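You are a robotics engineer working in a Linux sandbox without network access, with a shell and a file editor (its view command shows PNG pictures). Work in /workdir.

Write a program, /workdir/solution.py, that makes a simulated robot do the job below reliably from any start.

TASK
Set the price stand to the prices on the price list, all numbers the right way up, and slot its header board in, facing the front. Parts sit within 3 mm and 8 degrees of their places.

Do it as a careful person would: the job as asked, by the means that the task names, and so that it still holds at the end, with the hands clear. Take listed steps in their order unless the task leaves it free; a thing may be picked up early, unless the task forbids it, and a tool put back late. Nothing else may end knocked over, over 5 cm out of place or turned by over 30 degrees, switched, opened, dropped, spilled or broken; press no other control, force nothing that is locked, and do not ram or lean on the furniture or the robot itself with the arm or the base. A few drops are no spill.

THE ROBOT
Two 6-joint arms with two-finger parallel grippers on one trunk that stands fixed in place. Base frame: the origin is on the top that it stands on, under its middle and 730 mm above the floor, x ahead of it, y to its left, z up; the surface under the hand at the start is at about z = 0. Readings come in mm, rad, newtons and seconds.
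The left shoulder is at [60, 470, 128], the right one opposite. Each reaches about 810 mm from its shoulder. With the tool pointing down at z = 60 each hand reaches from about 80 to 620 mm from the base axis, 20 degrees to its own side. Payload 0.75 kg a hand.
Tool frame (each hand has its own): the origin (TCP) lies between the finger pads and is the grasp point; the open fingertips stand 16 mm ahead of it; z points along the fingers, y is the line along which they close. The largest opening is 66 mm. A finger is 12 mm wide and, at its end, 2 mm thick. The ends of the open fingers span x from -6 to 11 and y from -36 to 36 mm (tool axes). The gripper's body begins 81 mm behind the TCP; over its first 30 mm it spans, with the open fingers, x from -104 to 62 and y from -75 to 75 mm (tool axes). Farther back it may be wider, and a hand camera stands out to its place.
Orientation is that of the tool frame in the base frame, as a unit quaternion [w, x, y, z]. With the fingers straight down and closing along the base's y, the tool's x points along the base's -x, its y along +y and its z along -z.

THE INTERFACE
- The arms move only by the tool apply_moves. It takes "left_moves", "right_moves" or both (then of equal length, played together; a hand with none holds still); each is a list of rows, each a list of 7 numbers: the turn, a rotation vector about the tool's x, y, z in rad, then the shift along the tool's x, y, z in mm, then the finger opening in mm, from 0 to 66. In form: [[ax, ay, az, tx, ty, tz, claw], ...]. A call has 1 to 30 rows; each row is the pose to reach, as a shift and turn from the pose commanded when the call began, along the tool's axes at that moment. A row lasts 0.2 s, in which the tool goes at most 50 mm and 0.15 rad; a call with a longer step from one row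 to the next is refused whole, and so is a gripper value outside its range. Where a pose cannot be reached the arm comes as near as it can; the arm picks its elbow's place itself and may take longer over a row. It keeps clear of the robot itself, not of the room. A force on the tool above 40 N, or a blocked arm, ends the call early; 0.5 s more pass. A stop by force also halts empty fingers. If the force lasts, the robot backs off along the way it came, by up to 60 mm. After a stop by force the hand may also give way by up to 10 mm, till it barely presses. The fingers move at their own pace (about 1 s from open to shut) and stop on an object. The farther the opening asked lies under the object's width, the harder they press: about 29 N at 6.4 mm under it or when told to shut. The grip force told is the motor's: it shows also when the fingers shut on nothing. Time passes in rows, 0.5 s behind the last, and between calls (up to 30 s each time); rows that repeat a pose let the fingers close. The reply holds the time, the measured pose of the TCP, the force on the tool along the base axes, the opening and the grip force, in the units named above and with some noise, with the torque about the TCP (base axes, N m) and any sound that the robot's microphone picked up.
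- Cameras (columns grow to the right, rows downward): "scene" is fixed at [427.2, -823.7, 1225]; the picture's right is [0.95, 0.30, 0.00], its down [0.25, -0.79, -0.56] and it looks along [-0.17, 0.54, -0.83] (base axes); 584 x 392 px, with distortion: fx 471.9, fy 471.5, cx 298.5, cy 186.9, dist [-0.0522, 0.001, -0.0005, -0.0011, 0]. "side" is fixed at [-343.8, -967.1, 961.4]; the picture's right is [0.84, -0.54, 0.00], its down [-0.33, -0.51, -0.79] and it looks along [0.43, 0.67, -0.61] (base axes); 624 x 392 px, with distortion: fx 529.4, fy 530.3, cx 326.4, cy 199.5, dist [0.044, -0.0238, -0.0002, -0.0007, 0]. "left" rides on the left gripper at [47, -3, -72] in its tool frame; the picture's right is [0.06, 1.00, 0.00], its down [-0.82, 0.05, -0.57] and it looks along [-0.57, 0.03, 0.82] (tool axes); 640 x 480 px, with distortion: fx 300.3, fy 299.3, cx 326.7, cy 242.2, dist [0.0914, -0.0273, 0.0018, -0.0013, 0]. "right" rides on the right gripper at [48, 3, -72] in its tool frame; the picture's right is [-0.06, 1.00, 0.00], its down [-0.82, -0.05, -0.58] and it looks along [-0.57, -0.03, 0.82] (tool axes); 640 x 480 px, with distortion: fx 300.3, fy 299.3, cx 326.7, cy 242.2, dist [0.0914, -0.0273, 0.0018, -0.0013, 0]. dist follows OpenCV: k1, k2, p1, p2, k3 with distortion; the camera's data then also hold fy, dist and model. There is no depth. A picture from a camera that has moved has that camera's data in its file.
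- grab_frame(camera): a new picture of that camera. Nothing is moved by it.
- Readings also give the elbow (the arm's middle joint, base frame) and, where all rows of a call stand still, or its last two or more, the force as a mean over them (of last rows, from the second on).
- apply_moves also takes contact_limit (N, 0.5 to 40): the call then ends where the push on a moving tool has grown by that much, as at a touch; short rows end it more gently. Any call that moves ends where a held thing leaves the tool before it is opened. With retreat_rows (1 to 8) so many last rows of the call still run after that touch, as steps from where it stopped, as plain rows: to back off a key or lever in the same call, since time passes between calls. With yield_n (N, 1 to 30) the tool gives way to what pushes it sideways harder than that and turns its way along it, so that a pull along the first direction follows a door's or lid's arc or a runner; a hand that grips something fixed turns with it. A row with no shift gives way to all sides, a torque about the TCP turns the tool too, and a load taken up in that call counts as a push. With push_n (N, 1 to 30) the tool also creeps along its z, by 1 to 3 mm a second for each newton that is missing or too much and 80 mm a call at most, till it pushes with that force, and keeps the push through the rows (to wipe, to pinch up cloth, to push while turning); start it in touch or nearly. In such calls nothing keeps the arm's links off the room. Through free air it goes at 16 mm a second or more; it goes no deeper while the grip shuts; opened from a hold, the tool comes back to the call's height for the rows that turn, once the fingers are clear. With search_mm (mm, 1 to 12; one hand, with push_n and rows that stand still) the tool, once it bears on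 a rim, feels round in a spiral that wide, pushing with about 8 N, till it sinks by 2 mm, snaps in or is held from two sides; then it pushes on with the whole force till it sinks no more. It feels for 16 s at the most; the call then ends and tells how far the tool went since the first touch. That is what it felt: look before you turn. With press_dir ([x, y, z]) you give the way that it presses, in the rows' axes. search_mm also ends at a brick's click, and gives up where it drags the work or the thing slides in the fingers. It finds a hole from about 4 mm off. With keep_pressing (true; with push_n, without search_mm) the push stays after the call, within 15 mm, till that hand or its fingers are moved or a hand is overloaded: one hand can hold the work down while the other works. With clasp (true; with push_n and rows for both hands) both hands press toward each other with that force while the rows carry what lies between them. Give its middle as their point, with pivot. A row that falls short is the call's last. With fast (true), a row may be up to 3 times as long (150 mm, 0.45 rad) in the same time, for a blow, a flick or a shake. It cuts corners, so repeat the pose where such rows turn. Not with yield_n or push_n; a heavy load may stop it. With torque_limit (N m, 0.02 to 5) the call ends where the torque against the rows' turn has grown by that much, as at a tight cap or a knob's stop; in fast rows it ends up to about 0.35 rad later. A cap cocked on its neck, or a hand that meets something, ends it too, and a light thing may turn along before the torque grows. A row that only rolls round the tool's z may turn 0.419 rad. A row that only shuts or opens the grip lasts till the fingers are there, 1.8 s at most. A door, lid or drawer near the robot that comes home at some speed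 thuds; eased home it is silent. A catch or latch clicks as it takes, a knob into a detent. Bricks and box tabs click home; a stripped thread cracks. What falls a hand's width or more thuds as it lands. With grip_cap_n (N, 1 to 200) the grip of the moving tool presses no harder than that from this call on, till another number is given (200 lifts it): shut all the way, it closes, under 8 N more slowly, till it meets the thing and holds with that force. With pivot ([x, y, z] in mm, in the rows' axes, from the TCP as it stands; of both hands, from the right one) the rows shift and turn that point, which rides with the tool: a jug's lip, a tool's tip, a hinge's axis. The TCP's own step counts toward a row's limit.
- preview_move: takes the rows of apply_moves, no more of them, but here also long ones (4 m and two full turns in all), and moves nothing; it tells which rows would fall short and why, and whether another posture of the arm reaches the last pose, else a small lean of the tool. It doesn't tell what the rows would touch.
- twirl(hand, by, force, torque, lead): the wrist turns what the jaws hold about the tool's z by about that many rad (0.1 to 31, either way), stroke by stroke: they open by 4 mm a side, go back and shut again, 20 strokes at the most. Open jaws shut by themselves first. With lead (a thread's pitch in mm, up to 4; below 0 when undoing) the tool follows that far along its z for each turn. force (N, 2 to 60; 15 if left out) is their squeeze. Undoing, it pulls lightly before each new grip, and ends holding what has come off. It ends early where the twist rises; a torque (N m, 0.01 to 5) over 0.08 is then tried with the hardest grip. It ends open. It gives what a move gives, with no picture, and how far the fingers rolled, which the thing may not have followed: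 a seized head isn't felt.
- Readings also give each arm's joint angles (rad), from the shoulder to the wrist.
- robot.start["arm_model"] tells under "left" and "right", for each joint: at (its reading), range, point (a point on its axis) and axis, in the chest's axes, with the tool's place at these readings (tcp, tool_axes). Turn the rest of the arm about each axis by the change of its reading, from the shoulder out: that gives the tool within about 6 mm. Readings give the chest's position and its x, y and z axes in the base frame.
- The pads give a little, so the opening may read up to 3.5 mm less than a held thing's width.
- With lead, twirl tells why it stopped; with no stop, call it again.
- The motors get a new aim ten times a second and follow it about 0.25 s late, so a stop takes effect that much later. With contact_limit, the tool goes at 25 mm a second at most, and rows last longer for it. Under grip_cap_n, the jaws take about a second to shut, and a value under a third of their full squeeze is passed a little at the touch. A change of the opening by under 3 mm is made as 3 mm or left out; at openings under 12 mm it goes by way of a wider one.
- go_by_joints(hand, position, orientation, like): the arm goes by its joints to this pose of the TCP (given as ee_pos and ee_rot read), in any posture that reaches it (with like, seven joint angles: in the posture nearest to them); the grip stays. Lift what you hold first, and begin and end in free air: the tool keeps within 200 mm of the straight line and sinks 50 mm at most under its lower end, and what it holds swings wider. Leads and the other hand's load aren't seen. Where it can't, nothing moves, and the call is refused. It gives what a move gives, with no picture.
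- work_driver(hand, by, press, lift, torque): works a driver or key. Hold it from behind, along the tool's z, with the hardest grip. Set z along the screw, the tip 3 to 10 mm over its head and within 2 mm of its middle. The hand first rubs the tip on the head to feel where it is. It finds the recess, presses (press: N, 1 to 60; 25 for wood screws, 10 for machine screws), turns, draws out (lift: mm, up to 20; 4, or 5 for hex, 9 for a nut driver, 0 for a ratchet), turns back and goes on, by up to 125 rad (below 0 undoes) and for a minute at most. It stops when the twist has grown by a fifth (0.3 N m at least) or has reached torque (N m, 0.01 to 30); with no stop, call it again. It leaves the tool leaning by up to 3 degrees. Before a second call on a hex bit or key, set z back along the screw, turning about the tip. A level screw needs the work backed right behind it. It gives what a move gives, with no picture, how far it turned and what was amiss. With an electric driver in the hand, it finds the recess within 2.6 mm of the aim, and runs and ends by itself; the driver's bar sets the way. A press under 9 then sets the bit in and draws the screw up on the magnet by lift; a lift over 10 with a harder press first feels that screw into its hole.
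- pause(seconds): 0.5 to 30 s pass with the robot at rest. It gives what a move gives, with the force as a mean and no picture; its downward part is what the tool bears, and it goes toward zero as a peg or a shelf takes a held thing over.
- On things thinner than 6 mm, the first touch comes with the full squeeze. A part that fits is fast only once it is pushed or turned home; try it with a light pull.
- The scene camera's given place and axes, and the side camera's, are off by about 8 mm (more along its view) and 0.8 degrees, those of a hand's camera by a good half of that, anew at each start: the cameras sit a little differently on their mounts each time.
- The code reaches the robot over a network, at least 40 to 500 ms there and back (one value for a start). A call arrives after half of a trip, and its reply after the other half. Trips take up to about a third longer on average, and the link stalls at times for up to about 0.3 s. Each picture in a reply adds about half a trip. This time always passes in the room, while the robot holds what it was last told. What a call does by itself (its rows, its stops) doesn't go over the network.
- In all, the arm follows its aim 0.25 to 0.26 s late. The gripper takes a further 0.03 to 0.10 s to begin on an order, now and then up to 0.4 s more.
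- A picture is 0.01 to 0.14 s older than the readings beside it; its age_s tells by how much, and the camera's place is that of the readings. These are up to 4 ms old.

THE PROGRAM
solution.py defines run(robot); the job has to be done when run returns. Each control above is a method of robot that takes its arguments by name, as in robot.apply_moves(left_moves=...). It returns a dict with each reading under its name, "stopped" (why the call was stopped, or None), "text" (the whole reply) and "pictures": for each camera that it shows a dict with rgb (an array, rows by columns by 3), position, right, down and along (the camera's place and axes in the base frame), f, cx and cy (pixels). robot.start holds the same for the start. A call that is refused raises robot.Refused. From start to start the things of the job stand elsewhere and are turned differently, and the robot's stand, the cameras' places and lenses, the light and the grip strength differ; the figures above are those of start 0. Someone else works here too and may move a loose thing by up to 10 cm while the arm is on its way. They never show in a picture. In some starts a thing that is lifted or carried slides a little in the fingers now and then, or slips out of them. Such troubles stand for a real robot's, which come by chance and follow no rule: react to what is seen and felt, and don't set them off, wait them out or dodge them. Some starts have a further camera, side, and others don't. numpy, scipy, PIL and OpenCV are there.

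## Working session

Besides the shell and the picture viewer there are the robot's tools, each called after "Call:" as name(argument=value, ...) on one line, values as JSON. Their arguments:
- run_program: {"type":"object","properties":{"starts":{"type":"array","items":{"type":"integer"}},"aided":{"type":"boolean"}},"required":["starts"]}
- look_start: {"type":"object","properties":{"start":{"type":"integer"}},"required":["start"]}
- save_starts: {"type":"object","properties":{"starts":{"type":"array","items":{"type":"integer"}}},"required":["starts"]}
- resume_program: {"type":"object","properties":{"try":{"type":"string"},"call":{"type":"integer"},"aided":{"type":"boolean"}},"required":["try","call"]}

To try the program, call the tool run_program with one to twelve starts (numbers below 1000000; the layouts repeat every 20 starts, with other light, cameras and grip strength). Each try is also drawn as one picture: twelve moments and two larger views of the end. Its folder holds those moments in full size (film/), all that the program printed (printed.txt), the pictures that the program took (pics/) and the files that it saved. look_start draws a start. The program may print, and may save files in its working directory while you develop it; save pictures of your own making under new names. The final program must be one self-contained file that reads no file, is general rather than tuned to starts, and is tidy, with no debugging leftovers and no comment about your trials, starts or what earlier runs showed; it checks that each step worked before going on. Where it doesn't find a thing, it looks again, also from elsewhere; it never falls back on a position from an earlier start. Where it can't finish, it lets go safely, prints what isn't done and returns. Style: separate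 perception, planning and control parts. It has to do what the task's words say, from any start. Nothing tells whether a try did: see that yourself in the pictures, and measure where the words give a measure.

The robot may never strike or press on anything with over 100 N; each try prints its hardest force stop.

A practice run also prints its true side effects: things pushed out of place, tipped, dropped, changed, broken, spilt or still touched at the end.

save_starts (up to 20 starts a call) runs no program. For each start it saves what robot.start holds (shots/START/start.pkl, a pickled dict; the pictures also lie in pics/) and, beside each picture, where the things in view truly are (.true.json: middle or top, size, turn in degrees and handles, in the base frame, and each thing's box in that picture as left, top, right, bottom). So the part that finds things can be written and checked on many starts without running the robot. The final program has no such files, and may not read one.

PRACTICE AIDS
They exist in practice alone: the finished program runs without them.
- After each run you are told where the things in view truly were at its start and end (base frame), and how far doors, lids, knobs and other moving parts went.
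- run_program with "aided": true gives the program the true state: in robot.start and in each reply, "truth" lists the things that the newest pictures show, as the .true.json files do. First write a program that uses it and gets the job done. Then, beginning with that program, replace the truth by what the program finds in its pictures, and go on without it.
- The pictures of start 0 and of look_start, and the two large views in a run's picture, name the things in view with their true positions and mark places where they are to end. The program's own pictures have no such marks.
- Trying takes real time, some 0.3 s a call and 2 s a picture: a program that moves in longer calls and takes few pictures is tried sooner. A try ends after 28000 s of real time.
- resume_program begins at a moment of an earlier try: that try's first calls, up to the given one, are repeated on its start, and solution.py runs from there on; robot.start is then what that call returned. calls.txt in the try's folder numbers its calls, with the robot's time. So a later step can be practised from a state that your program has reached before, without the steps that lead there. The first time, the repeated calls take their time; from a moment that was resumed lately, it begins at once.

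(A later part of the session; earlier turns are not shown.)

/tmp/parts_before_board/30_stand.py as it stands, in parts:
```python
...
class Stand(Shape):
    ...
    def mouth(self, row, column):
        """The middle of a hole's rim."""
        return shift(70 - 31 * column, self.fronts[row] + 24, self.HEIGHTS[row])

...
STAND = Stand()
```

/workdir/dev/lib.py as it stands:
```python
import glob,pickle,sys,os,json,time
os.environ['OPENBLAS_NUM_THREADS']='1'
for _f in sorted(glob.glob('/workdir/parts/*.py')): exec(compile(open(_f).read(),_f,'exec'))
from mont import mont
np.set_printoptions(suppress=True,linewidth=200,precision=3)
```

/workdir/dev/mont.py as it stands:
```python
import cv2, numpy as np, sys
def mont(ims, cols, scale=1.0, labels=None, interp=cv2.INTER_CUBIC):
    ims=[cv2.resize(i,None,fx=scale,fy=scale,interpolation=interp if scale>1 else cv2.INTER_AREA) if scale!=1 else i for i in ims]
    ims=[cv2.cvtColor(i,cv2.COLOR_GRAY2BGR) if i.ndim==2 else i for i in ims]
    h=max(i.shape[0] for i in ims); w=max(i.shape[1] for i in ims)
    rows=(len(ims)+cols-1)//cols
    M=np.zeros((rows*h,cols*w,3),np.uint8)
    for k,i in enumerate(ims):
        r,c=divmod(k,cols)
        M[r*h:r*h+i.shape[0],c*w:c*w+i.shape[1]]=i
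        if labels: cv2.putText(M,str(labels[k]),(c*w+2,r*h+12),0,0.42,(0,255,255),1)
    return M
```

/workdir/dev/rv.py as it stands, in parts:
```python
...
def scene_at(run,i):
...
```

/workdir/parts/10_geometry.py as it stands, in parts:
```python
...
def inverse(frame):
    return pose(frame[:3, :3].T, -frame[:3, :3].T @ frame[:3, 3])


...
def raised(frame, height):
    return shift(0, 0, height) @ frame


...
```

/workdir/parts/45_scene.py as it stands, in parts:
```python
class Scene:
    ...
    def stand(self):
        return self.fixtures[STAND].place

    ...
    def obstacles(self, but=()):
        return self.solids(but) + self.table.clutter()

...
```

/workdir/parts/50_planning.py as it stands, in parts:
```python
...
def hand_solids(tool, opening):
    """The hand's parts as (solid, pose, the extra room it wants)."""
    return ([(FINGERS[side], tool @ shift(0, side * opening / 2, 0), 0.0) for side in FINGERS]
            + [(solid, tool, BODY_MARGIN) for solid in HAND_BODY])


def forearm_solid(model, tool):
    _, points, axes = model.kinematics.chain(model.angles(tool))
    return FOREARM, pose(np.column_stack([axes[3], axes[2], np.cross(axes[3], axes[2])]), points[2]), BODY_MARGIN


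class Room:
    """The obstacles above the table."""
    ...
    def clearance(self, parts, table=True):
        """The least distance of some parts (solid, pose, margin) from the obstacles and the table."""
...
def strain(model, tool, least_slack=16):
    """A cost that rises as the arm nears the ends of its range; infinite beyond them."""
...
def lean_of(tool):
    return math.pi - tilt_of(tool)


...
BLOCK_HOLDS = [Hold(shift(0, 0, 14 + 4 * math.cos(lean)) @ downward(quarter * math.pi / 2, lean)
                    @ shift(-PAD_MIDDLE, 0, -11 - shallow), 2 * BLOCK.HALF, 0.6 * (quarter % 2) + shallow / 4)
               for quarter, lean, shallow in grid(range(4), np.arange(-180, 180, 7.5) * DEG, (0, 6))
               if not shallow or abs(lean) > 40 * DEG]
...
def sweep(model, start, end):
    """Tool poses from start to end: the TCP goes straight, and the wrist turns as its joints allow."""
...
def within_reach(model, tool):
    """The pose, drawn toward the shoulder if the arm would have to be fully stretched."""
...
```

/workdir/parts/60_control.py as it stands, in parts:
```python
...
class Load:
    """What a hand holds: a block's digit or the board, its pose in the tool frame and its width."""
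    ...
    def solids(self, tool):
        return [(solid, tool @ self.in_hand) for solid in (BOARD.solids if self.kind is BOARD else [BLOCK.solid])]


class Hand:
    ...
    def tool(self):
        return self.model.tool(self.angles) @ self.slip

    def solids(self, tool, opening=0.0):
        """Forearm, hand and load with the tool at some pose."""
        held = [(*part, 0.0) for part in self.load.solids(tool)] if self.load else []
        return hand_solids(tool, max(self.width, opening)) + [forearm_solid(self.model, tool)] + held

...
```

```bash
cd /workdir && cat dev/debug.py; cat dev/lg.sh; dev/lg.sh 025_start600 25 95 "" 200 | head -150
```

```text
# ---- development logging ----
import pickle as _pk, time as _time, traceback as _tb
_F=open('log.txt','w'); _CALLS=[]; _DEPTH=[0]; _STATE={'pic':0,'call':0,'t':0}; _VIEWS=[]; _MOVES=[]
def _fmt(a):
    if isinstance(a,np.ndarray) and a.shape==(4,4): return f'P({a[0,3]:.1f},{a[1,3]:.1f},{a[2,3]:.1f} yaw{math.atan2(a[1,0],a[0,0])/DEG:.1f} tilt{tilt_of(a)/DEG:.1f})'
    if isinstance(a,np.ndarray) and a.ndim>1: return 'M'
    if isinstance(a,list) and len(a)>8: return f'[{len(a)} items]'
    if isinstance(a,np.ndarray): return str(np.round(a,1).tolist())
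    if isinstance(a,(float,np.floating)): return f'{a:.2f}'
    if isinstance(a,Thing): return f'<{_fmt(a.kind)} {_fmt(a.place)}>'
    if isinstance(a,Shape): return a.NAME
    if isinstance(a,Hand): return a.side
    if isinstance(a,Grip): return f'G({"L" if a.model.kinematics.shoulder[1]>0 else "R"} {_fmt(a.hold.tool)} o{a.opening} c{a.cost:.2f})'
    if isinstance(a,Transfer): return f'T({_fmt(a.take)} o{a.leave.opening} c{a.cost:.2f} via {_fmt(a.via)})'
    if isinstance(a,Fit): return f'Fit({len(a.agreeing)}/{len(a.visible)} {_fmt(a.seen_as)})'
    if isinstance(a,(list,tuple)): return '['+' '.join(_fmt(x) for x in a[:8])+']'
    if isinstance(a,(int,str,bool,dict,type(None),np.bool_,np.integer)): return str(a)
    return type(a).__name__
def log(*a):
    _F.write(f"{_STATE['call']:3d} {_STATE['t']:6.1f} "+'  '*_DEPTH[0]+' '.join(_fmt(x) for x in a)+'\n'); _F.flush()
def _trace(cls,*names,after=None,enter=True):
    for name in names:
        if not hasattr(cls,name): continue
        def make(f,name):
            def g(self,*a,**k):
                if enter: log('>',name,*a)
                _DEPTH[0]+=1; t=_time.process_time()
                try: r=f(self,*a,**k)
                finally: _DEPTH[0]-=1
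                t=_time.process_time()-t
                log('<',name,*([] if enter else a),'=',r,*(after(self,*a) if after else []),f'cpu{t:.1f}' if t>1 else ''); return r
            return g
        setattr(cls,name,make(getattr(cls,name),name))
class _Robot:
    def __init__(s,r): s._r=r; s.start=r.start; s.Refused=r.Refused
    def __getattr__(s,n):
        def f(**k):
            r=getattr(s._r,n)(**k); _STATE['call']+=1; _STATE['t']=r.get('time_s',_STATE['t'])
            if r.get('stopped'): log('STOPPED',n,r['stopped'])
            for l in r['text'].split('\n'):
                if l and not l.startswith(('time_s','left_','right_','chest','left joints allow','right joints allow','age_s')) and n!='grab_frame': log('REMARK',l)
            if n=='grab_frame': _STATE['last']=r
            _CALLS.append((n,k,{a:b for a,b in r.items() if a!='pictures'})); return r
        return f
def _mv(name,target):
    f=getattr(Hand,name)
    def g(self,*a,**k):
        r=f(self,*a,**k); t=target(*a)
        log('.',name,self.side[0],t,'err',(self.tool-t)[:3,3],apart(self.tool,t)[1]/DEG,'F',np.array(_CALLS[-1][2][self.side+'_force']).round(),'w',float(self.width)); return r
    setattr(Hand,name,g)
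_mv('follow',lambda t:t[-1]); _mv('steer',lambda t:t)
def _init(self,*a): log('!!!',type(self).__name__,*a); Exception.__init__(self,*a)
Setback.__init__=_init; Stuck.__init__=_init; Dropped.__init__=lambda s,p:(_init(s,p),setattr(s,'place',p))[0]
_photo=Hand.photograph
def _photo2(self):
    v,s=_photo(self); r=_STATE['last']; p=dict(r['pictures'][self.side]); p['rgb']=cv2.imencode('.png',np.asarray(p['rgb'])[...,::-1],[cv2.IMWRITE_PNG_COMPRESSION,1])[1]
    _VIEWS.append(dict(pic=p,side=self.side,width=self.width,truth=r.get('truth'),shot=s,hand=self,load=self.load and (_fmt(self.load.kind),self.load.in_hand),call=_STATE['call'])); log('PIC',len(_VIEWS)-1,self.side); return v,s
Hand.photograph=_photo2
_study=Worker.study
def _study2(self,hand,view,shot):
    r=_study(self,hand,view,shot)
    for d in _VIEWS:
        if d['shot'] is shot: d.update(things=[(_fmt(t.kind),t.place) for t in self.scene.world.things if t.present],seated={k:_fmt(v) if k==SLOT else v for k,v in self.scene.seated.items()},then=shot.camera,list_place=self.scene.list_place,holder=self.scene.holder_place,robot=[(s.corners,p) for s,p in view.robot])
    log('  sees',' '.join(_fmt(t.kind) for t,_,_ in shot.sightings),'slip',shot.slip[:3]/DEG,shot.slip[3:]); return r
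Worker.study=_study2
_trace(Worker,'survey','read_prices','look_at','search','locate')
_trace(Scene,'find','map_anew','block_in_hole','suspects','unseat',enter=False)
_trace(Scene,'map_stray',enter=False,after=lambda s,*a:[s.world.things[-1]])
_trace(BlockSetter,'choose',enter=False)
_trace(BlockSetter,'take','insert','set_down','put_aside')
_trace(BlockSetter,'measure_load',after=lambda s,h:[h.load and h.load.in_hand],enter=False)
_trace(BoardSetter,'take','insert','hand_over','straddle')
_trace(BoardSetter,'plan','watch','from_hold','inspect',enter=False)
_trace(Scene,'map_fallen_board',enter=False,after=lambda s,*a:[s.board,s.board is not None and carry(s.board,(0,0,31)),str([(x['centre'],x['yaw'],x.get('tilt')) for x in _STATE['last'].get('truth') or [] if x['name']=='header board'])])
_trace(Hand,'feel_down',enter=False)
def _rel(s,h):
    st=s.scene.stand_as_last_seen()
    return [] if st is None else ['in_hand',h.load.in_hand,'rel',untwist(inverse(st@STAND.SLOT_MOUTH)@h.tool@h.load.in_hand)/np.repeat([DEG,1],3)]
_trace(BoardSetter,'measure_load',enter=False,after=_rel)
_track=BlockShape.track
def _track2(self,view,digit,guess,*a,**k):
    f=_track(self,view,digit,guess,*a,**k); log('  block track',digit,f,*([untwist(inverse(guess)@f.seen_as)/np.repeat([DEG,1],3),self.read(view,f.seen_as)[digit]] if f and digit is not None else [])); return f
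BlockShape.track=_track2
_run=run
def run(robot):
    try: _run(_Robot(robot))
    except Exception: log(_tb.format_exc()); print(_tb.format_exc()[-600:])
    finally:
        for d in _VIEWS:
            s=d.pop('shot'); h=d.pop('hand'); d.update(camera=s.camera,tool=s.tool,mount=s.model.mount,white=h.white,angles=s.angles,errors=s.model.errors)
        _pk.dump(dict(views=_VIEWS,start={k:v for k,v in robot.start.items() if k!='pictures'}),open('views.pkl','wb')); _pk.dump(dict(calls=_CALLS,moves=_MOVES),open('calls.pkl','wb'))
        log('END cpu',_time.process_time())
#!/bin/bash
# lg.sh RUN from to [grep]
awk -v a=$2 -v b=$3 '$1>=a && $1<=b' /workdir/runs/$1/log.txt | sed 's/slip \[.*//' | awk '/PIC/{p=$3" "$4" "$5; next} {$2=p; p=""; print}' | uniq | grep -E "${4:-.}" | cut -c1-${5:-140}
25  . follow l P(285.0,80.0,230.0 yaw90.0 tilt180.0) err [1.6, -0.2, -1.1] 0.12 F [-6.0, 11.0, -6.0] w 65.90
27 PIC 9 left . follow l P(270.0,60.0,240.0 yaw171.4 tilt168.5) err [-0.2, -0.5, -1.4] 0.25 F [8.0, -13.0, 5.0] w 65.90
29 PIC 10 left . follow l P(270.0,270.0,240.0 yaw171.4 tilt168.5) err [1.5, 2.5, 1.3] 0.21 F [4.0, -5.0, 4.0] w 65.90
30 PIC 11 left sees
30  sees 5 4 8
30  sees 0 3 5 4 0 2 6
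30  sees 4 0 6 8
30  sees 4 6 9 8 3 0
30  sees 4 6 3
30  < map_anew price stand P(329.2,-99.1,0.8 yaw-78.1 tilt0.3) = <price stand P(329.2,-99.1,0.0 yaw-78.1 tilt0.0)>
30  < find price stand = True cpu3.1
30  < find price list = True cpu1.3
30  < map_anew header board P(449.6,-386.8,6.0 yaw-95.5 tilt0.5) = <header board P(449.6,-386.8,8.0 yaw-95.5 tilt0.0)>
30  < find header board = True cpu1.0
30  < survey = None cpu13.2
30  > read_prices
30  < read_prices = {(0, 0): 0, (0, 1): 7, (0, 2): 2, (1, 0): 0, (1, 1): 2, (1, 2): 3, (2, 0): 0, (2, 1): 6, (2, 2): 8, (3, 0): 0, (3, 1): 8, (3, 2): 0, (3, 3): 1}
30  < choose = [<3 P(402.9,136.7,-0.0 yaw-46.9 tilt0.0)> [1 2] T(G(L P(-2.0,0.0,28.8 yaw180.0 tilt157.5) o42.0 c0.48) o29.0 c1.87 via None)] cpu2.3
30  > take <3 P(402.9,136.7,-0.0 yaw-46.9 tilt0.0)> G(L P(-2.0,0.0,28.8 yaw180.0 tilt157.5) o42.0 c0.48)
31  . follow l P(401.6,138.2,72.8 yaw133.1 tilt157.5) err [-1.3, 1.4, -0.5] 0.55 F [-8.0, 6.0, 0.0] w 42.20
32 PIC 12 left sees 3 0
33  . follow l P(401.2,138.0,58.8 yaw132.9 tilt157.4) err [-0.4, -0.3, -0.8] 0.18 F [2.0, -1.0, 4.0] w 42.20
34  . steer l P(401.2,138.0,48.8 yaw132.9 tilt157.4) err [-0.1, -1.5, -0.8] 0.22 F [0.0, -2.0, 4.0] w 42.20
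35  . steer l P(401.3,138.1,28.8 yaw132.9 tilt157.4) err [-1.0, 0.8, -2.1] 0.26 F [-0.0, -1.0, 4.0] w 42.20
37  . follow l P(399.7,139.0,51.2 yaw132.9 tilt157.5) err [0.1, 1.3, -2.5] 0.41 F [-1.0, 0.0, -5.0] w 20.70
37  < take = None
37  > insert left [1 2]
38  . follow l P(292.6,-111.3,82.7 yaw101.9 tilt157.6) err [-4.0, -0.2, -6.5] 0.72 F [2.0, -4.0, 3.0] w 20.70
39 PIC 13 left sees price stand 9
39  block track 3 Fit(69/70 P(-1.0,-18.1,94.8 yaw97.7 tilt121.3)) [-0.5, 1.0, -0.6, -0.8, -0.2, 0.2] 0.88
39  < measure_load left = True P(7.2,-0.2,25.2 yaw-179.1 tilt156.6)
40  . follow l P(292.6,-111.7,66.5 yaw102.2 tilt156.6) err [-0.4, 0.8, -7.1] 0.71 F [2.0, -6.0, 1.0] w 20.70
41  . steer l P(292.7,-111.7,56.5 yaw102.2 tilt156.6) err [-0.5, 2.1, -3.3] 1.09 F [-7.0, 16.0, -0.0] w 20.70
42  . steer l P(292.7,-111.7,46.5 yaw102.2 tilt156.6) err [0.4, -0.0, 5.1] 1.48 F [-8.0, 23.0, 4.0] w 20.70
43  . steer l P(295.2,-111.7,46.5 yaw102.2 tilt156.6) err [-2.1, 0.1, 5.1] 1.16 F [0.0, -2.0, 11.0] w 20.70
44  . steer l P(294.0,-109.5,46.5 yaw102.2 tilt156.6) err [-0.9, -2.0, 5.0] 1.16 F [4.0, -10.0, 6.0] w 20.70
45  . steer l P(291.5,-109.5,46.5 yaw102.2 tilt156.6) err [1.5, -1.8, 4.9] 1.21 F [4.0, -10.0, 6.0] w 20.70
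46  . steer l P(290.2,-111.7,46.5 yaw102.2 tilt156.6) err [2.6, 0.2, 4.9] 1.27 F [-0.0, 4.0, 8.0] w 20.70
47  . steer l P(291.5,-113.9,46.5 yaw102.2 tilt156.6) err [1.9, 0.8, 5.5] 1.62 F [-8.0, 25.0, 6.0] w 20.70
48  . steer l P(294.0,-113.9,46.5 yaw102.2 tilt156.6) err [-0.3, 0.3, 5.8] 1.22 F [0.0, 2.0, 11.0] w 20.70
49  . steer l P(296.7,-111.7,46.5 yaw102.2 tilt156.6) err [-2.7, -1.9, 5.8] 1.09 F [0.0, -4.0, 11.0] w 20.70
50  . steer l P(294.7,-108.2,46.5 yaw102.2 tilt156.6) err [-0.9, -4.4, 5.3] 1.36 F [2.0, -8.0, -0.0] w 20.70
51  . steer l P(290.7,-108.2,46.5 yaw102.2 tilt156.6) err [2.3, -3.7, 4.5] 1.69 F [8.0, -19.0, -0.0] w 20.70
52  . steer l P(288.7,-111.7,46.5 yaw102.2 tilt156.6) err [2.0, -3.6, 6.4] 1.04 F [6.0, -14.0, 3.0] w 20.70
53  . steer l P(290.7,-115.2,46.5 yaw102.2 tilt156.6) err [1.3, -4.0, 6.5] 0.63 F [1.0, 2.0, 3.0] w 20.70
54  . steer l P(294.7,-115.2,46.5 yaw102.2 tilt156.6) err [-2.4, -4.3, 6.5] 0.35 F [-4.0, 6.0, 4.0] w 20.70
54  < feel_down P(292.7,-111.7,46.5 yaw102.2 tilt156.6) [2.50 4] = False
55  . follow l P(292.1,-119.5,78.0 yaw102.1 tilt156.9) err [1.4, 2.2, -4.5] 0.47 F [1.0, -1.0, -6.0] w 20.70
56  . follow l P(292.8,-111.7,82.4 yaw102.3 tilt156.6) err [-1.4, 1.0, -3.9] 0.27 F [7.0, -20.0, -1.0] w 20.70
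57 PIC 14 left sees price stand 9
57  block track 3 Fit(63/71 P(-1.0,-18.4,92.8 yaw100.7 tilt120.1)) [-0.2, 1.2, -1.4, -1.8, -0.1, 0.7] 0.89
57  < measure_load left = True P(8.6,-0.3,23.8 yaw-177.6 tilt155.4)
58  . follow l P(292.8,-113.2,65.9 yaw103.7 tilt155.3) err [-1.3, 0.6, -4.6] 0.40 F [2.0, -4.0, 4.0] w 20.70
59  . steer l P(293.0,-113.2,55.9 yaw103.7 tilt155.3) err [0.1, 0.3, -0.1] 1.09 F [-6.0, 16.0, -1.0] w 20.70
60  . steer l P(293.0,-113.1,45.9 yaw103.7 tilt155.3) err [1.9, -3.5, 6.8] 0.78 F [3.0, -6.0, 10.0] w 20.70
61  . steer l P(295.5,-113.1,45.9 yaw103.7 tilt155.3) err [-0.3, -3.9, 7.1] 0.70 F [4.0, -12.0, 6.0] w 20.70
62  . steer l P(294.3,-111.0,45.9 yaw103.7 tilt155.3) err [-0.1, -2.7, 7.0] 1.14 F [5.0, -14.0, 2.0] w 20.70
63  . steer l P(291.8,-111.0,45.9 yaw103.7 tilt155.3) err [2.6, -3.0, 7.1] 0.69 F [8.0, -13.0, 3.0] w 20.70
64  . steer l P(290.5,-113.1,45.9 yaw103.7 tilt155.3) err [3.9, -2.3, 7.0] 0.44 F [5.0, -8.0, 9.0] w 20.70
65  . steer l P(291.8,-115.3,45.9 yaw103.7 tilt155.3) err [1.2, -2.6, 7.1] 0.66 F [3.0, -4.0, 5.0] w 20.70
66  . steer l P(294.3,-115.3,45.9 yaw103.7 tilt155.3) err [-0.7, -3.9, 7.0] 0.61 F [1.0, -4.0, 7.0] w 20.70
67  . steer l P(297.0,-113.1,45.9 yaw103.7 tilt155.3) err [-3.3, -4.8, 7.2] 0.89 F [2.0, -8.0, 1.0] w 20.70
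68  . steer l P(295.0,-109.7,45.9 yaw103.7 tilt155.3) err [-1.6, -4.8, 7.1] 1.32 F [6.0, -18.0, 1.0] w 20.70
69  . steer l P(291.0,-109.7,45.9 yaw103.7 tilt155.3) err [1.9, -3.8, 7.1] 1.24 F [7.0, -16.0, 1.0] w 20.70
70  . steer l P(289.0,-113.1,45.9 yaw103.7 tilt155.3) err [3.9, -1.8, 7.0] 0.53 F [5.0, -11.0, 5.0] w 20.70
71  . steer l P(291.0,-116.6,45.9 yaw103.7 tilt155.3) err [2.4, -1.5, 7.2] 0.61 F [-5.0, 16.0, 3.0] w 20.70
72  . steer l P(295.0,-116.6,45.9 yaw103.7 tilt155.3) err [0.2, -3.4, 7.1] 0.54 F [1.0, -2.0, 5.0] w 20.70
72  < feel_down P(293.0,-113.1,45.9 yaw103.7 tilt155.3) [2.50 4] = False
73  . follow l P(294.8,-120.1,78.0 yaw103.1 tilt155.2) err [-0.1, 1.6, -5.1] 0.39 F [0.0, -2.0, -6.0] w 20.70
74  . follow l P(292.9,-113.0,81.7 yaw103.6 tilt155.4) err [-0.3, 2.5, -2.4] 0.23 F [7.0, -16.0, -2.0] w 20.70
75 PIC 15 left sees price stand header board 9
75  block track 3 Fit(69/70 P(-1.1,-18.1,94.6 yaw98.5 tilt121.2)) [-0.0, -1.1, 1.0, 1.7, 0.0, -0.6] 0.89
75  < measure_load left = True P(7.3,-0.3,25.1 yaw-178.7 tilt156.5)
76  . follow l P(292.6,-112.0,66.5 yaw102.7 tilt156.5) err [-1.3, 3.6, -7.4] 1.17 F [-6.0, 16.0, -1.0] w 20.70
77  . steer l P(292.7,-111.9,56.5 yaw102.7 tilt156.5) err [-0.0, -0.3, -0.0] 1.18 F [-7.0, 16.0, -1.0] w 20.70
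78  . steer l P(292.7,-111.9,46.5 yaw102.7 tilt156.5) err [1.3, -3.2, 6.2] 0.12 F [3.0, -3.0, 7.0] w 20.70
79  . steer l P(295.2,-111.9,46.5 yaw102.7 tilt156.5) err [-0.3, -2.4, 6.2] 0.65 F [-1.0, 1.0, 3.0] w 20.70
80  . steer l P(294.0,-109.8,46.5 yaw102.7 tilt156.5) err [1.0, -4.5, 6.1] 0.43 F [6.0, -15.0, 4.0] w 20.70
81  . steer l P(291.5,-109.8,46.5 yaw102.7 tilt156.5) err [2.7, -3.7, 6.4] 0.67 F [7.0, -15.0, 2.0] w 20.70
82  . steer l P(290.2,-111.9,46.5 yaw102.7 tilt156.5) err [2.7, -2.8, 6.2] 0.39 F [7.0, -13.0, 5.0] w 20.70
83  . steer l P(291.5,-114.1,46.5 yaw102.7 tilt156.5) err [1.5, -1.2, 6.4] 0.28 F [3.0, -6.0, 6.0] w 20.70
84  . steer l P(294.0,-114.1,46.5 yaw102.7 tilt156.5) err [0.0, -2.8, 6.2] 0.27 F [3.0, -10.0, 8.0] w 20.70
85  . steer l P(296.7,-111.9,46.5 yaw102.7 tilt156.5) err [-2.6, -5.1, 6.2] 0.59 F [3.0, -12.0, 9.0] w 20.70
86  . steer l P(294.7,-108.5,46.5 yaw102.7 tilt156.5) err [-0.3, -4.9, 6.3] 0.63 F [5.0, -16.0, 3.0] w 20.70
87  . steer l P(290.7,-108.5,46.5 yaw102.7 tilt156.5) err [1.6, -2.2, 4.9] 1.12 F [8.0, -18.0, -1.0] w 20.70
88  . steer l P(288.7,-111.9,46.5 yaw102.7 tilt156.5) err [3.5, 0.4, 0.8] 1.31 F [-2.0, 7.0, -0.0] w 20.70
88  < feel_down P(292.7,-111.9,46.5 yaw102.7 tilt156.5) [2.50 4] = True
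89  . steer l P(292.2,-111.6,43.5 yaw102.7 tilt157.8) err [-0.0, -0.2, 2.4] 0.32 F [6.0, -10.0, 6.0] w 20.70
89  < feel_down P(292.2,-111.6,43.5 yaw102.7 tilt157.8) [2.50] = True
91  . follow l P(293.3,-112.7,90.9 yaw103.0 tilt156.8) err [-0.5, 1.2, -4.2] 0.37 F [1.0, -2.0, -6.0] w 28.90
92 PIC 16 left sees price stand header board 9
92  < insert = None cpu1.8
92  block track 3 Fit(80/86 P(-1.1,-54.1,117.5 yaw99.2 tilt121.9)) [0.4, 0.1, 0.1, -0.4, -0.1, -0.5] 0.98
92  < block_in_hole [1 2] = True
92  < choose = [<8 P(393.1,70.5,-0.0 yaw-100.3 tilt0.0)> [2 2] T(G(L P(-3.4,0.0,28.2 yaw180.0 tilt150.0) o42.0 c0.81) o29.0 c2.14 via None)] cpu2.0
92  > take <8 P(393.1,70.5,-0.0 yaw-100.3 tilt0.0)> G(L P(-3.4,0.0,28.2 yaw180.0 tilt150.0) o42.0 c0.81)
93  . follow l P(393.7,73.9,72.2 yaw79.7 tilt150.0) err [1.0, 0.3, -0.5] 0.35 F [1.0, -1.0, 4.0] w 41.80
94 PIC 17 left sees price stand 0 8
95  . follow l P(393.5,74.3,58.1 yaw79.4 tilt150.2) err [0.4, 0.3, -1.5] 0.19 F [0.0, -1.0, 4.0] w 41.80
```

```bash
cd /workdir && grep -n "no clear way" runs/025_start604/log.txt | head; n=$(grep -n "no clear way" runs/025_start604/log.txt | head -1 | cut -d: -f1); sed -n "$((n-14)),$((n+28))p" runs/025_start604/log.txt | cut -c1-190; cat dev/rv.py
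```

```text
115: 72  165.7   !!! Setback there is no clear way
118: 72  165.7     !!! Setback there is no clear way
120: 72  165.7     !!! Setback there is no clear way
122: 72  165.7     !!! Setback there is no clear way
 65  150.0 < insert = None cpu1.3
 65  150.0     block track 3 Fit(82/86 P(-2.6,-34.7,142.8 yaw-85.5 tilt150.0)) [0.6, -1.1, 0.3, 0.6, 0.0, -0.2] 0.99
 65  150.0 < block_in_hole [1 2] = True 
 65  150.0 < choose = [<0 P(153.3,-47.0,-0.0 yaw19.2 tilt0.0)> [3 0] T(G(L P(-2.4,0.0,29.0 yaw-0.0 tilt180.0) o42.0 c0.05) o29.0 c0.42 via None)] cpu2.1
 65  150.0 > take <0 P(153.3,-47.0,-0.0 yaw19.2 tilt0.0)> G(L P(-2.4,0.0,29.0 yaw-0.0 tilt180.0) o42.0 c0.05)
 66  156.6   . follow l P(151.0,-47.8,73.0 yaw19.2 tilt180.0) err [-1.5, 0.3, -0.2] 0.43 F [-2.0, 15.0, -1.0] w 41.90
 67  156.6   PIC 18 left
 67  156.6     sees 7 0 2 slip [-0.0, -0.0, 0.0] [-0.1, -0.5, -0.2]
 68  158.8   . follow l P(150.9,-47.9,58.9 yaw19.4 tilt179.9) err [-1.2, -0.7, -0.8] 0.14 F [-0.0, -1.0, 3.0] w 41.90
 69  160.5   . steer l P(150.9,-47.9,48.9 yaw19.4 tilt179.9) err [0.1, 0.4, -0.4] 0.25 F [-2.0, -3.0, 3.0] w 41.90
 70  162.2   . steer l P(150.9,-47.9,28.9 yaw19.4 tilt179.9) err [0.0, 0.5, -0.7] 0.50 F [1.0, 0.0, 3.0] w 41.90
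 72  165.7   . follow l P(151.0,-47.4,52.8 yaw19.9 tilt179.6) err [0.3, -0.1, -1.7] 0.13 F [1.0, -1.0, -6.0] w 20.90
 72  165.7 < take = None 
 72  165.7 > insert left [3 0]
 72  165.7   !!! Setback there is no clear way
 72  165.7 > put_aside left
 72  165.7   > set_down left P(184.0,0.0,0.0 yaw19.4 tilt0.0)
 72  165.7     !!! Setback there is no clear way
 72  165.7   > set_down left P(184.0,32.0,0.0 yaw19.4 tilt0.0)
 72  165.7     !!! Setback there is no clear way
 72  165.7   > set_down left P(184.0,64.0,0.0 yaw19.4 tilt0.0)
 72  165.7     !!! Setback there is no clear way
 72  165.7   > set_down left P(152.0,0.0,0.0 yaw79.4 tilt0.0)
 73  169.4     . follow l P(151.9,-2.2,67.9 yaw79.9 tilt179.8) err [-0.1, -0.8, -0.9] 0.27 F [2.0, -13.0, -2.0] w 20.90
 74  169.4       PIC 19 left
 74  169.4         sees price stand slip [0.1, -0.1, -0.1] [-0.0, -0.5, -0.0]
 74  169.4         block track 0 Fit(68/73 P(-2.1,-14.8,102.9 yaw-85.7 tilt145.0)) [-0.4, 0.1, 0.6, 0.1, -0.3, 0.3] 0.98
 74  169.4     < measure_load left = True P(2.3,0.3,27.6 yaw-0.2 tilt179.4) 
 75  171.5     . follow l P(151.7,-2.3,34.6 yaw79.2 tilt179.4) err [0.3, -0.3, -0.4] 0.18 F [0.0, -1.0, 4.0] w 20.90
 76  173.1     . steer l P(151.6,-2.3,27.1 yaw79.2 tilt179.4) err [0.3, -0.2, 0.5] 0.17 F [1.0, -4.0, 8.0] w 20.90
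 78  177.4     . follow l P(152.6,-2.5,72.6 yaw79.3 tilt179.3) err [-0.6, 0.3, -2.0] 0.25 F [1.0, 1.0, -6.0] w 33.80
 79  177.4     PIC 20 left
 79  177.4       sees price stand 0 slip [0.1, -0.1, -0.1] [0.1, -0.5, -0.0]
 79  177.4   < set_down = None 
 79  177.4 < put_aside = None 
 79  177.4 < choose = [<0 P(152.1,-0.3,-0.0 yaw79.5 tilt0.0)> [3 2] T(G(L P(-2.4,0.0,29.0 yaw-0.0 tilt180.0) o42.0 c0.04) o29.0 c0.41 via None)] cpu2.1
 79  177.4 > take <0 P(152.1,-0.3,-0.0 yaw79.5 tilt0.0)> G(L P(-2.4,0.0,29.0 yaw-0.0 tilt180.0) o42.0 c0.04)
 80  181.8   . follow l P(151.7,-2.7,73.0 yaw79.5 tilt180.0) err [1.0, -0.1, -1.0] 0.23 F [3.0, -10.0, -2.0] w 41.90
 81  181.8   PIC 21 left
 81  181.8     sees price stand 0 2 slip [0.1, -0.0, -0.1] [-0.1, -0.3, -0.1]
 82  184.0   . follow l P(151.7,-2.8,58.9 yaw79.5 tilt179.9) err [0.1, -0.1, -1.0] 0.20 F [1.0, -0.0, 4.0] w 41.90
 83  185.6   . steer l P(151.7,-2.8,48.9 yaw79.5 tilt179.9) err [0.2, -0.3, -0.9] 0.18 F [0.0, 2.0, 3.0] w 41.90
 84  187.3   . steer l P(151.7,-2.8,28.9 yaw79.5 tilt179.9) err [-0.1, 0.4, 0.7] 0.15 F [1.0, -1.0, 4.0] w 41.90
from lib import *
def rundir(r): return glob.glob(f'/workdir/runs/{r}')[0]
def solid_of(c): return next((s for s in BOARD.solids+[BLOCK.solid] if s.corners.shape==c.shape and np.allclose(s.corners,c)),None) or Solid(c[:len(c)//2],c[len(c)//2:])
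def views(run,ids=None):
    D=pickle.load(open(rundir(run)+'/views.pkl','rb')); out=[]
    for i,d in enumerate(D['views']):
        if ids is not None and i not in ids and i-len(D['views']) not in ids: continue
        p=dict(d['pic']); p['rgb']=cv2.imdecode(p['rgb'],1)[...,::-1]; v=View(p); v.i=i; v.d=d; v.camera=d['camera']; v.white=d['white']; v.robot=[(solid_of(c),p) for c,p in d.get('robot',[])]; cover_fingers(v,d['mount'],d['width'],4); out.append(v)
    return out
def bgr(v): return np.ascontiguousarray(v.rgb.astype(np.uint8)[...,::-1])
def draw(v,edges,fit,scale=2,im=None):
    if im is None: im=cv2.resize(bgr(v),None,fx=scale,fy=scale,interpolation=cv2.INTER_CUBIC)
    px=(v.project(carry(fit.seen_as,edges.points))+.5)*scale-.5
    for k in fit.visible: cv2.circle(im,tuple((px[k]*16).round().astype(int).tolist()),20,(0,255,0) if k in fit.agreeing else (0,0,255),-1,cv2.LINE_AA,4)
    return im
def scene_at(run,i):
    D=pickle.load(open(rundir(run)+'/views.pkl','rb')); M={}
    for d in D['views']:
        if d['side'] not in M: M[d['side']]=m=ArmModel(Kinematics(D['start']['arm_model'][d['side']],128),d['mount']); m.set_errors(d['errors'])
    S=Scene([M['right'],M['left']]); d=D['views'][i]
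    for k,p in d['things']:
        if k==STAND.NAME: S.map_anew(STAND,p)
        elif k==BOARD.NAME: S.map_anew(BOARD,p)
        else: S.world.things.append(Thing(int(k) if k.isdigit() else STRAY,p,ON_TABLE))
    S.seated=d['seated']; S.list_place=d['list_place']; S.holder_place=d['holder']; return S,M,d
if __name__=='__main__':
    V=views(sys.argv[1],[int(a) for a in sys.argv[4:]] or None)
    cv2.imwrite('/workdir/v/a.png',mont([bgr(v) for v in V],int(sys.argv[2]),float(sys.argv[3]),[v.i for v in V]))
```

```bash
cd /workdir/dev && cat lib.py | head -30; cat > t50.py <<'E'
from rv import *
S,M,d=scene_at('025_start604',18)
m=M['left']
th=min(S.blocks,key=lambda t:math.dist(t.place[:2,3],(153,-47))); th.present=False
hold=[h for h in BLOCK_HOLDS if lean_of(h.tool)<0.01 and abs(math.atan2(h.tool[1,0],h.tool[0,0]))<0.01][0]
start=raised(th.place@hold.tool,22)
end=raised(S.stand@STAND.mouth(3,0),30)@hold.tool
room=Room(S.obstacles())
load=Load(0,inverse(hold.tool),21)
parts=lambda t: hand_solids(t,21)+[forearm_solid(m,t)]+[(*p,0.0) for p in load.solids(t)]
print('needed',[room.clearance(parts(t)) for t in (start,raised(start,80),end)])
for h in (51,66,81,96,111,131,161,220):
    stops=[within_reach(m,raised(t,max(0,h-t[2,3]))) for t in (start,end)]
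    ac=sweep(m,*stops)
    print(h,np.round(stops[0][:3,3]),[ (round(room.clearance(parts(t)[:-2])),round(room.clearance(parts(t)[-2:-1])),round(room.clearance(parts(t)[-1:])),int(strain(m,t,2)<1e9)) for t in ac])
E
python3 t50.py
```

```text
import glob,pickle,sys,os,json,time
os.environ['OPENBLAS_NUM_THREADS']='1'
for _f in sorted(glob.glob('/workdir/parts/*.py')): exec(compile(open(_f).read(),_f,'exec'))
from mont import mont
np.set_printoptions(suppress=True,linewidth=200,precision=3)
needed [np.float64(-6.029295100930707), np.float64(14.798884979754384), np.float64(18.400000000000006)]
51 [151. -48.  51.] [(10, 25, -3, 1), (14, 25, 1, 1), (17, 25, 4, 1), (20, 25, 7, 1), (16, 25, 3, 1), (19, 25, 6, 1), (23, 25, 10, 1), (21, 25, 13, 1), (20, 25, 14, 1), (23, 25, 10, 1), (25, 25, 14, 1), (25, 25, 17, 1), (25, 25, 20, 1), (25, 25, 23, 1), (25, 25, 20, 1), (25, 25, 18, 1)]
66 [151. -48.  66.] [(11, 25, 11, 1), (19, 25, 14, 1), (25, 25, 16, 1), (25, 25, 18, 1), (25, 25, 13, 1), (25, 25, 16, 1), (25, 25, 18, 1), (24, 25, 20, 1), (25, 25, 14, 1), (25, 25, 16, 1), (25, 25, 18, 1), (25, 25, 21, 1), (25, 25, 23, 1), (25, 25, 25, 1), (25, 25, 20, 1), (25, 25, 18, 1)]
81 [151. -48.  81.] [(11, 25, 16, 1), (12, 25, 22, 1), (25, 25, 25, 1), (25, 25, 22, 1), (25, 25, 24, 1), (25, 25, 25, 1), (25, 25, 25, 1), (25, 25, 21, 1), (25, 25, 20, 1), (25, 25, 22, 1), (25, 25, 23, 1), (25, 25, 24, 1), (25, 25, 25, 1), (25, 25, 25, 1), (25, 25, 20, 1), (25, 25, 18, 1)]
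96 [151. -48.  96.] [(11, 25, 25, 1), (14, 25, 25, 1), (25, 25, 25, 1), (25, 25, 25, 1), (25, 25, 25, 1), (25, 25, 25, 1), (25, 25, 25, 1), (25, 25, 25, 1), (25, 25, 25, 1), (25, 25, 25, 1), (25, 25, 25, 1), (25, 25, 25, 1), (25, 25, 25, 1), (25, 25, 20, 1), (25, 25, 18, 1)]
111 [151. -48. 111.] [(11, 25, 25, 1), (14, 25, 25, 1), (25, 25, 25, 1), (25, 25, 25, 1), (25, 25, 25, 1), (25, 25, 25, 1), (25, 25, 25, 1), (25, 25, 25, 1), (25, 25, 25, 1), (25, 25, 25, 1), (25, 25, 25, 1), (25, 25, 25, 1), (25, 25, 25, 1), (25, 25, 25, 1), (25, 25, 25, 1)]
131 [151. -48. 131.] [(11, 25, 25, 1), (16, 25, 25, 1), (25, 25, 25, 1), (25, 25, 25, 1), (25, 25, 25, 1), (25, 25, 25, 1), (25, 25, 25, 1), (25, 25, 25, 1), (25, 25, 25, 1), (25, 25, 25, 1), (25, 25, 25, 1), (25, 25, 25, 1), (25, 25, 25, 1), (25, 25, 25, 1), (25, 25, 25, 1)]
161 [151. -48. 161.] [(11, 25, 25, 1), (14, 25, 25, 1), (25, 25, 25, 1), (25, 25, 25, 1), (25, 25, 25, 1), (25, 25, 25, 1), (25, 25, 25, 1), (25, 25, 25, 1), (25, 25, 25, 1), (25, 25, 25, 1), (25, 25, 25, 1), (25, 25, 25, 1), (25, 25, 25, 1), (25, 25, 25, 1), (25, 25, 25, 1)]
220 [150. -44. 220.] [(8, 25, 25, 1), (13, 25, 25, 1), (25, 25, 25, 1), (25, 25, 25, 1), (25, 25, 25, 1), (25, 25, 25, 1), (25, 25, 25, 1), (25, 25, 25, 1), (25, 25, 25, 1), (25, 25, 25, 1), (25, 25, 25, 1), (25, 25, 25, 1), (25, 25, 25, 1), (25, 25, 25, 1), (25, 25, 25, 1)]
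```

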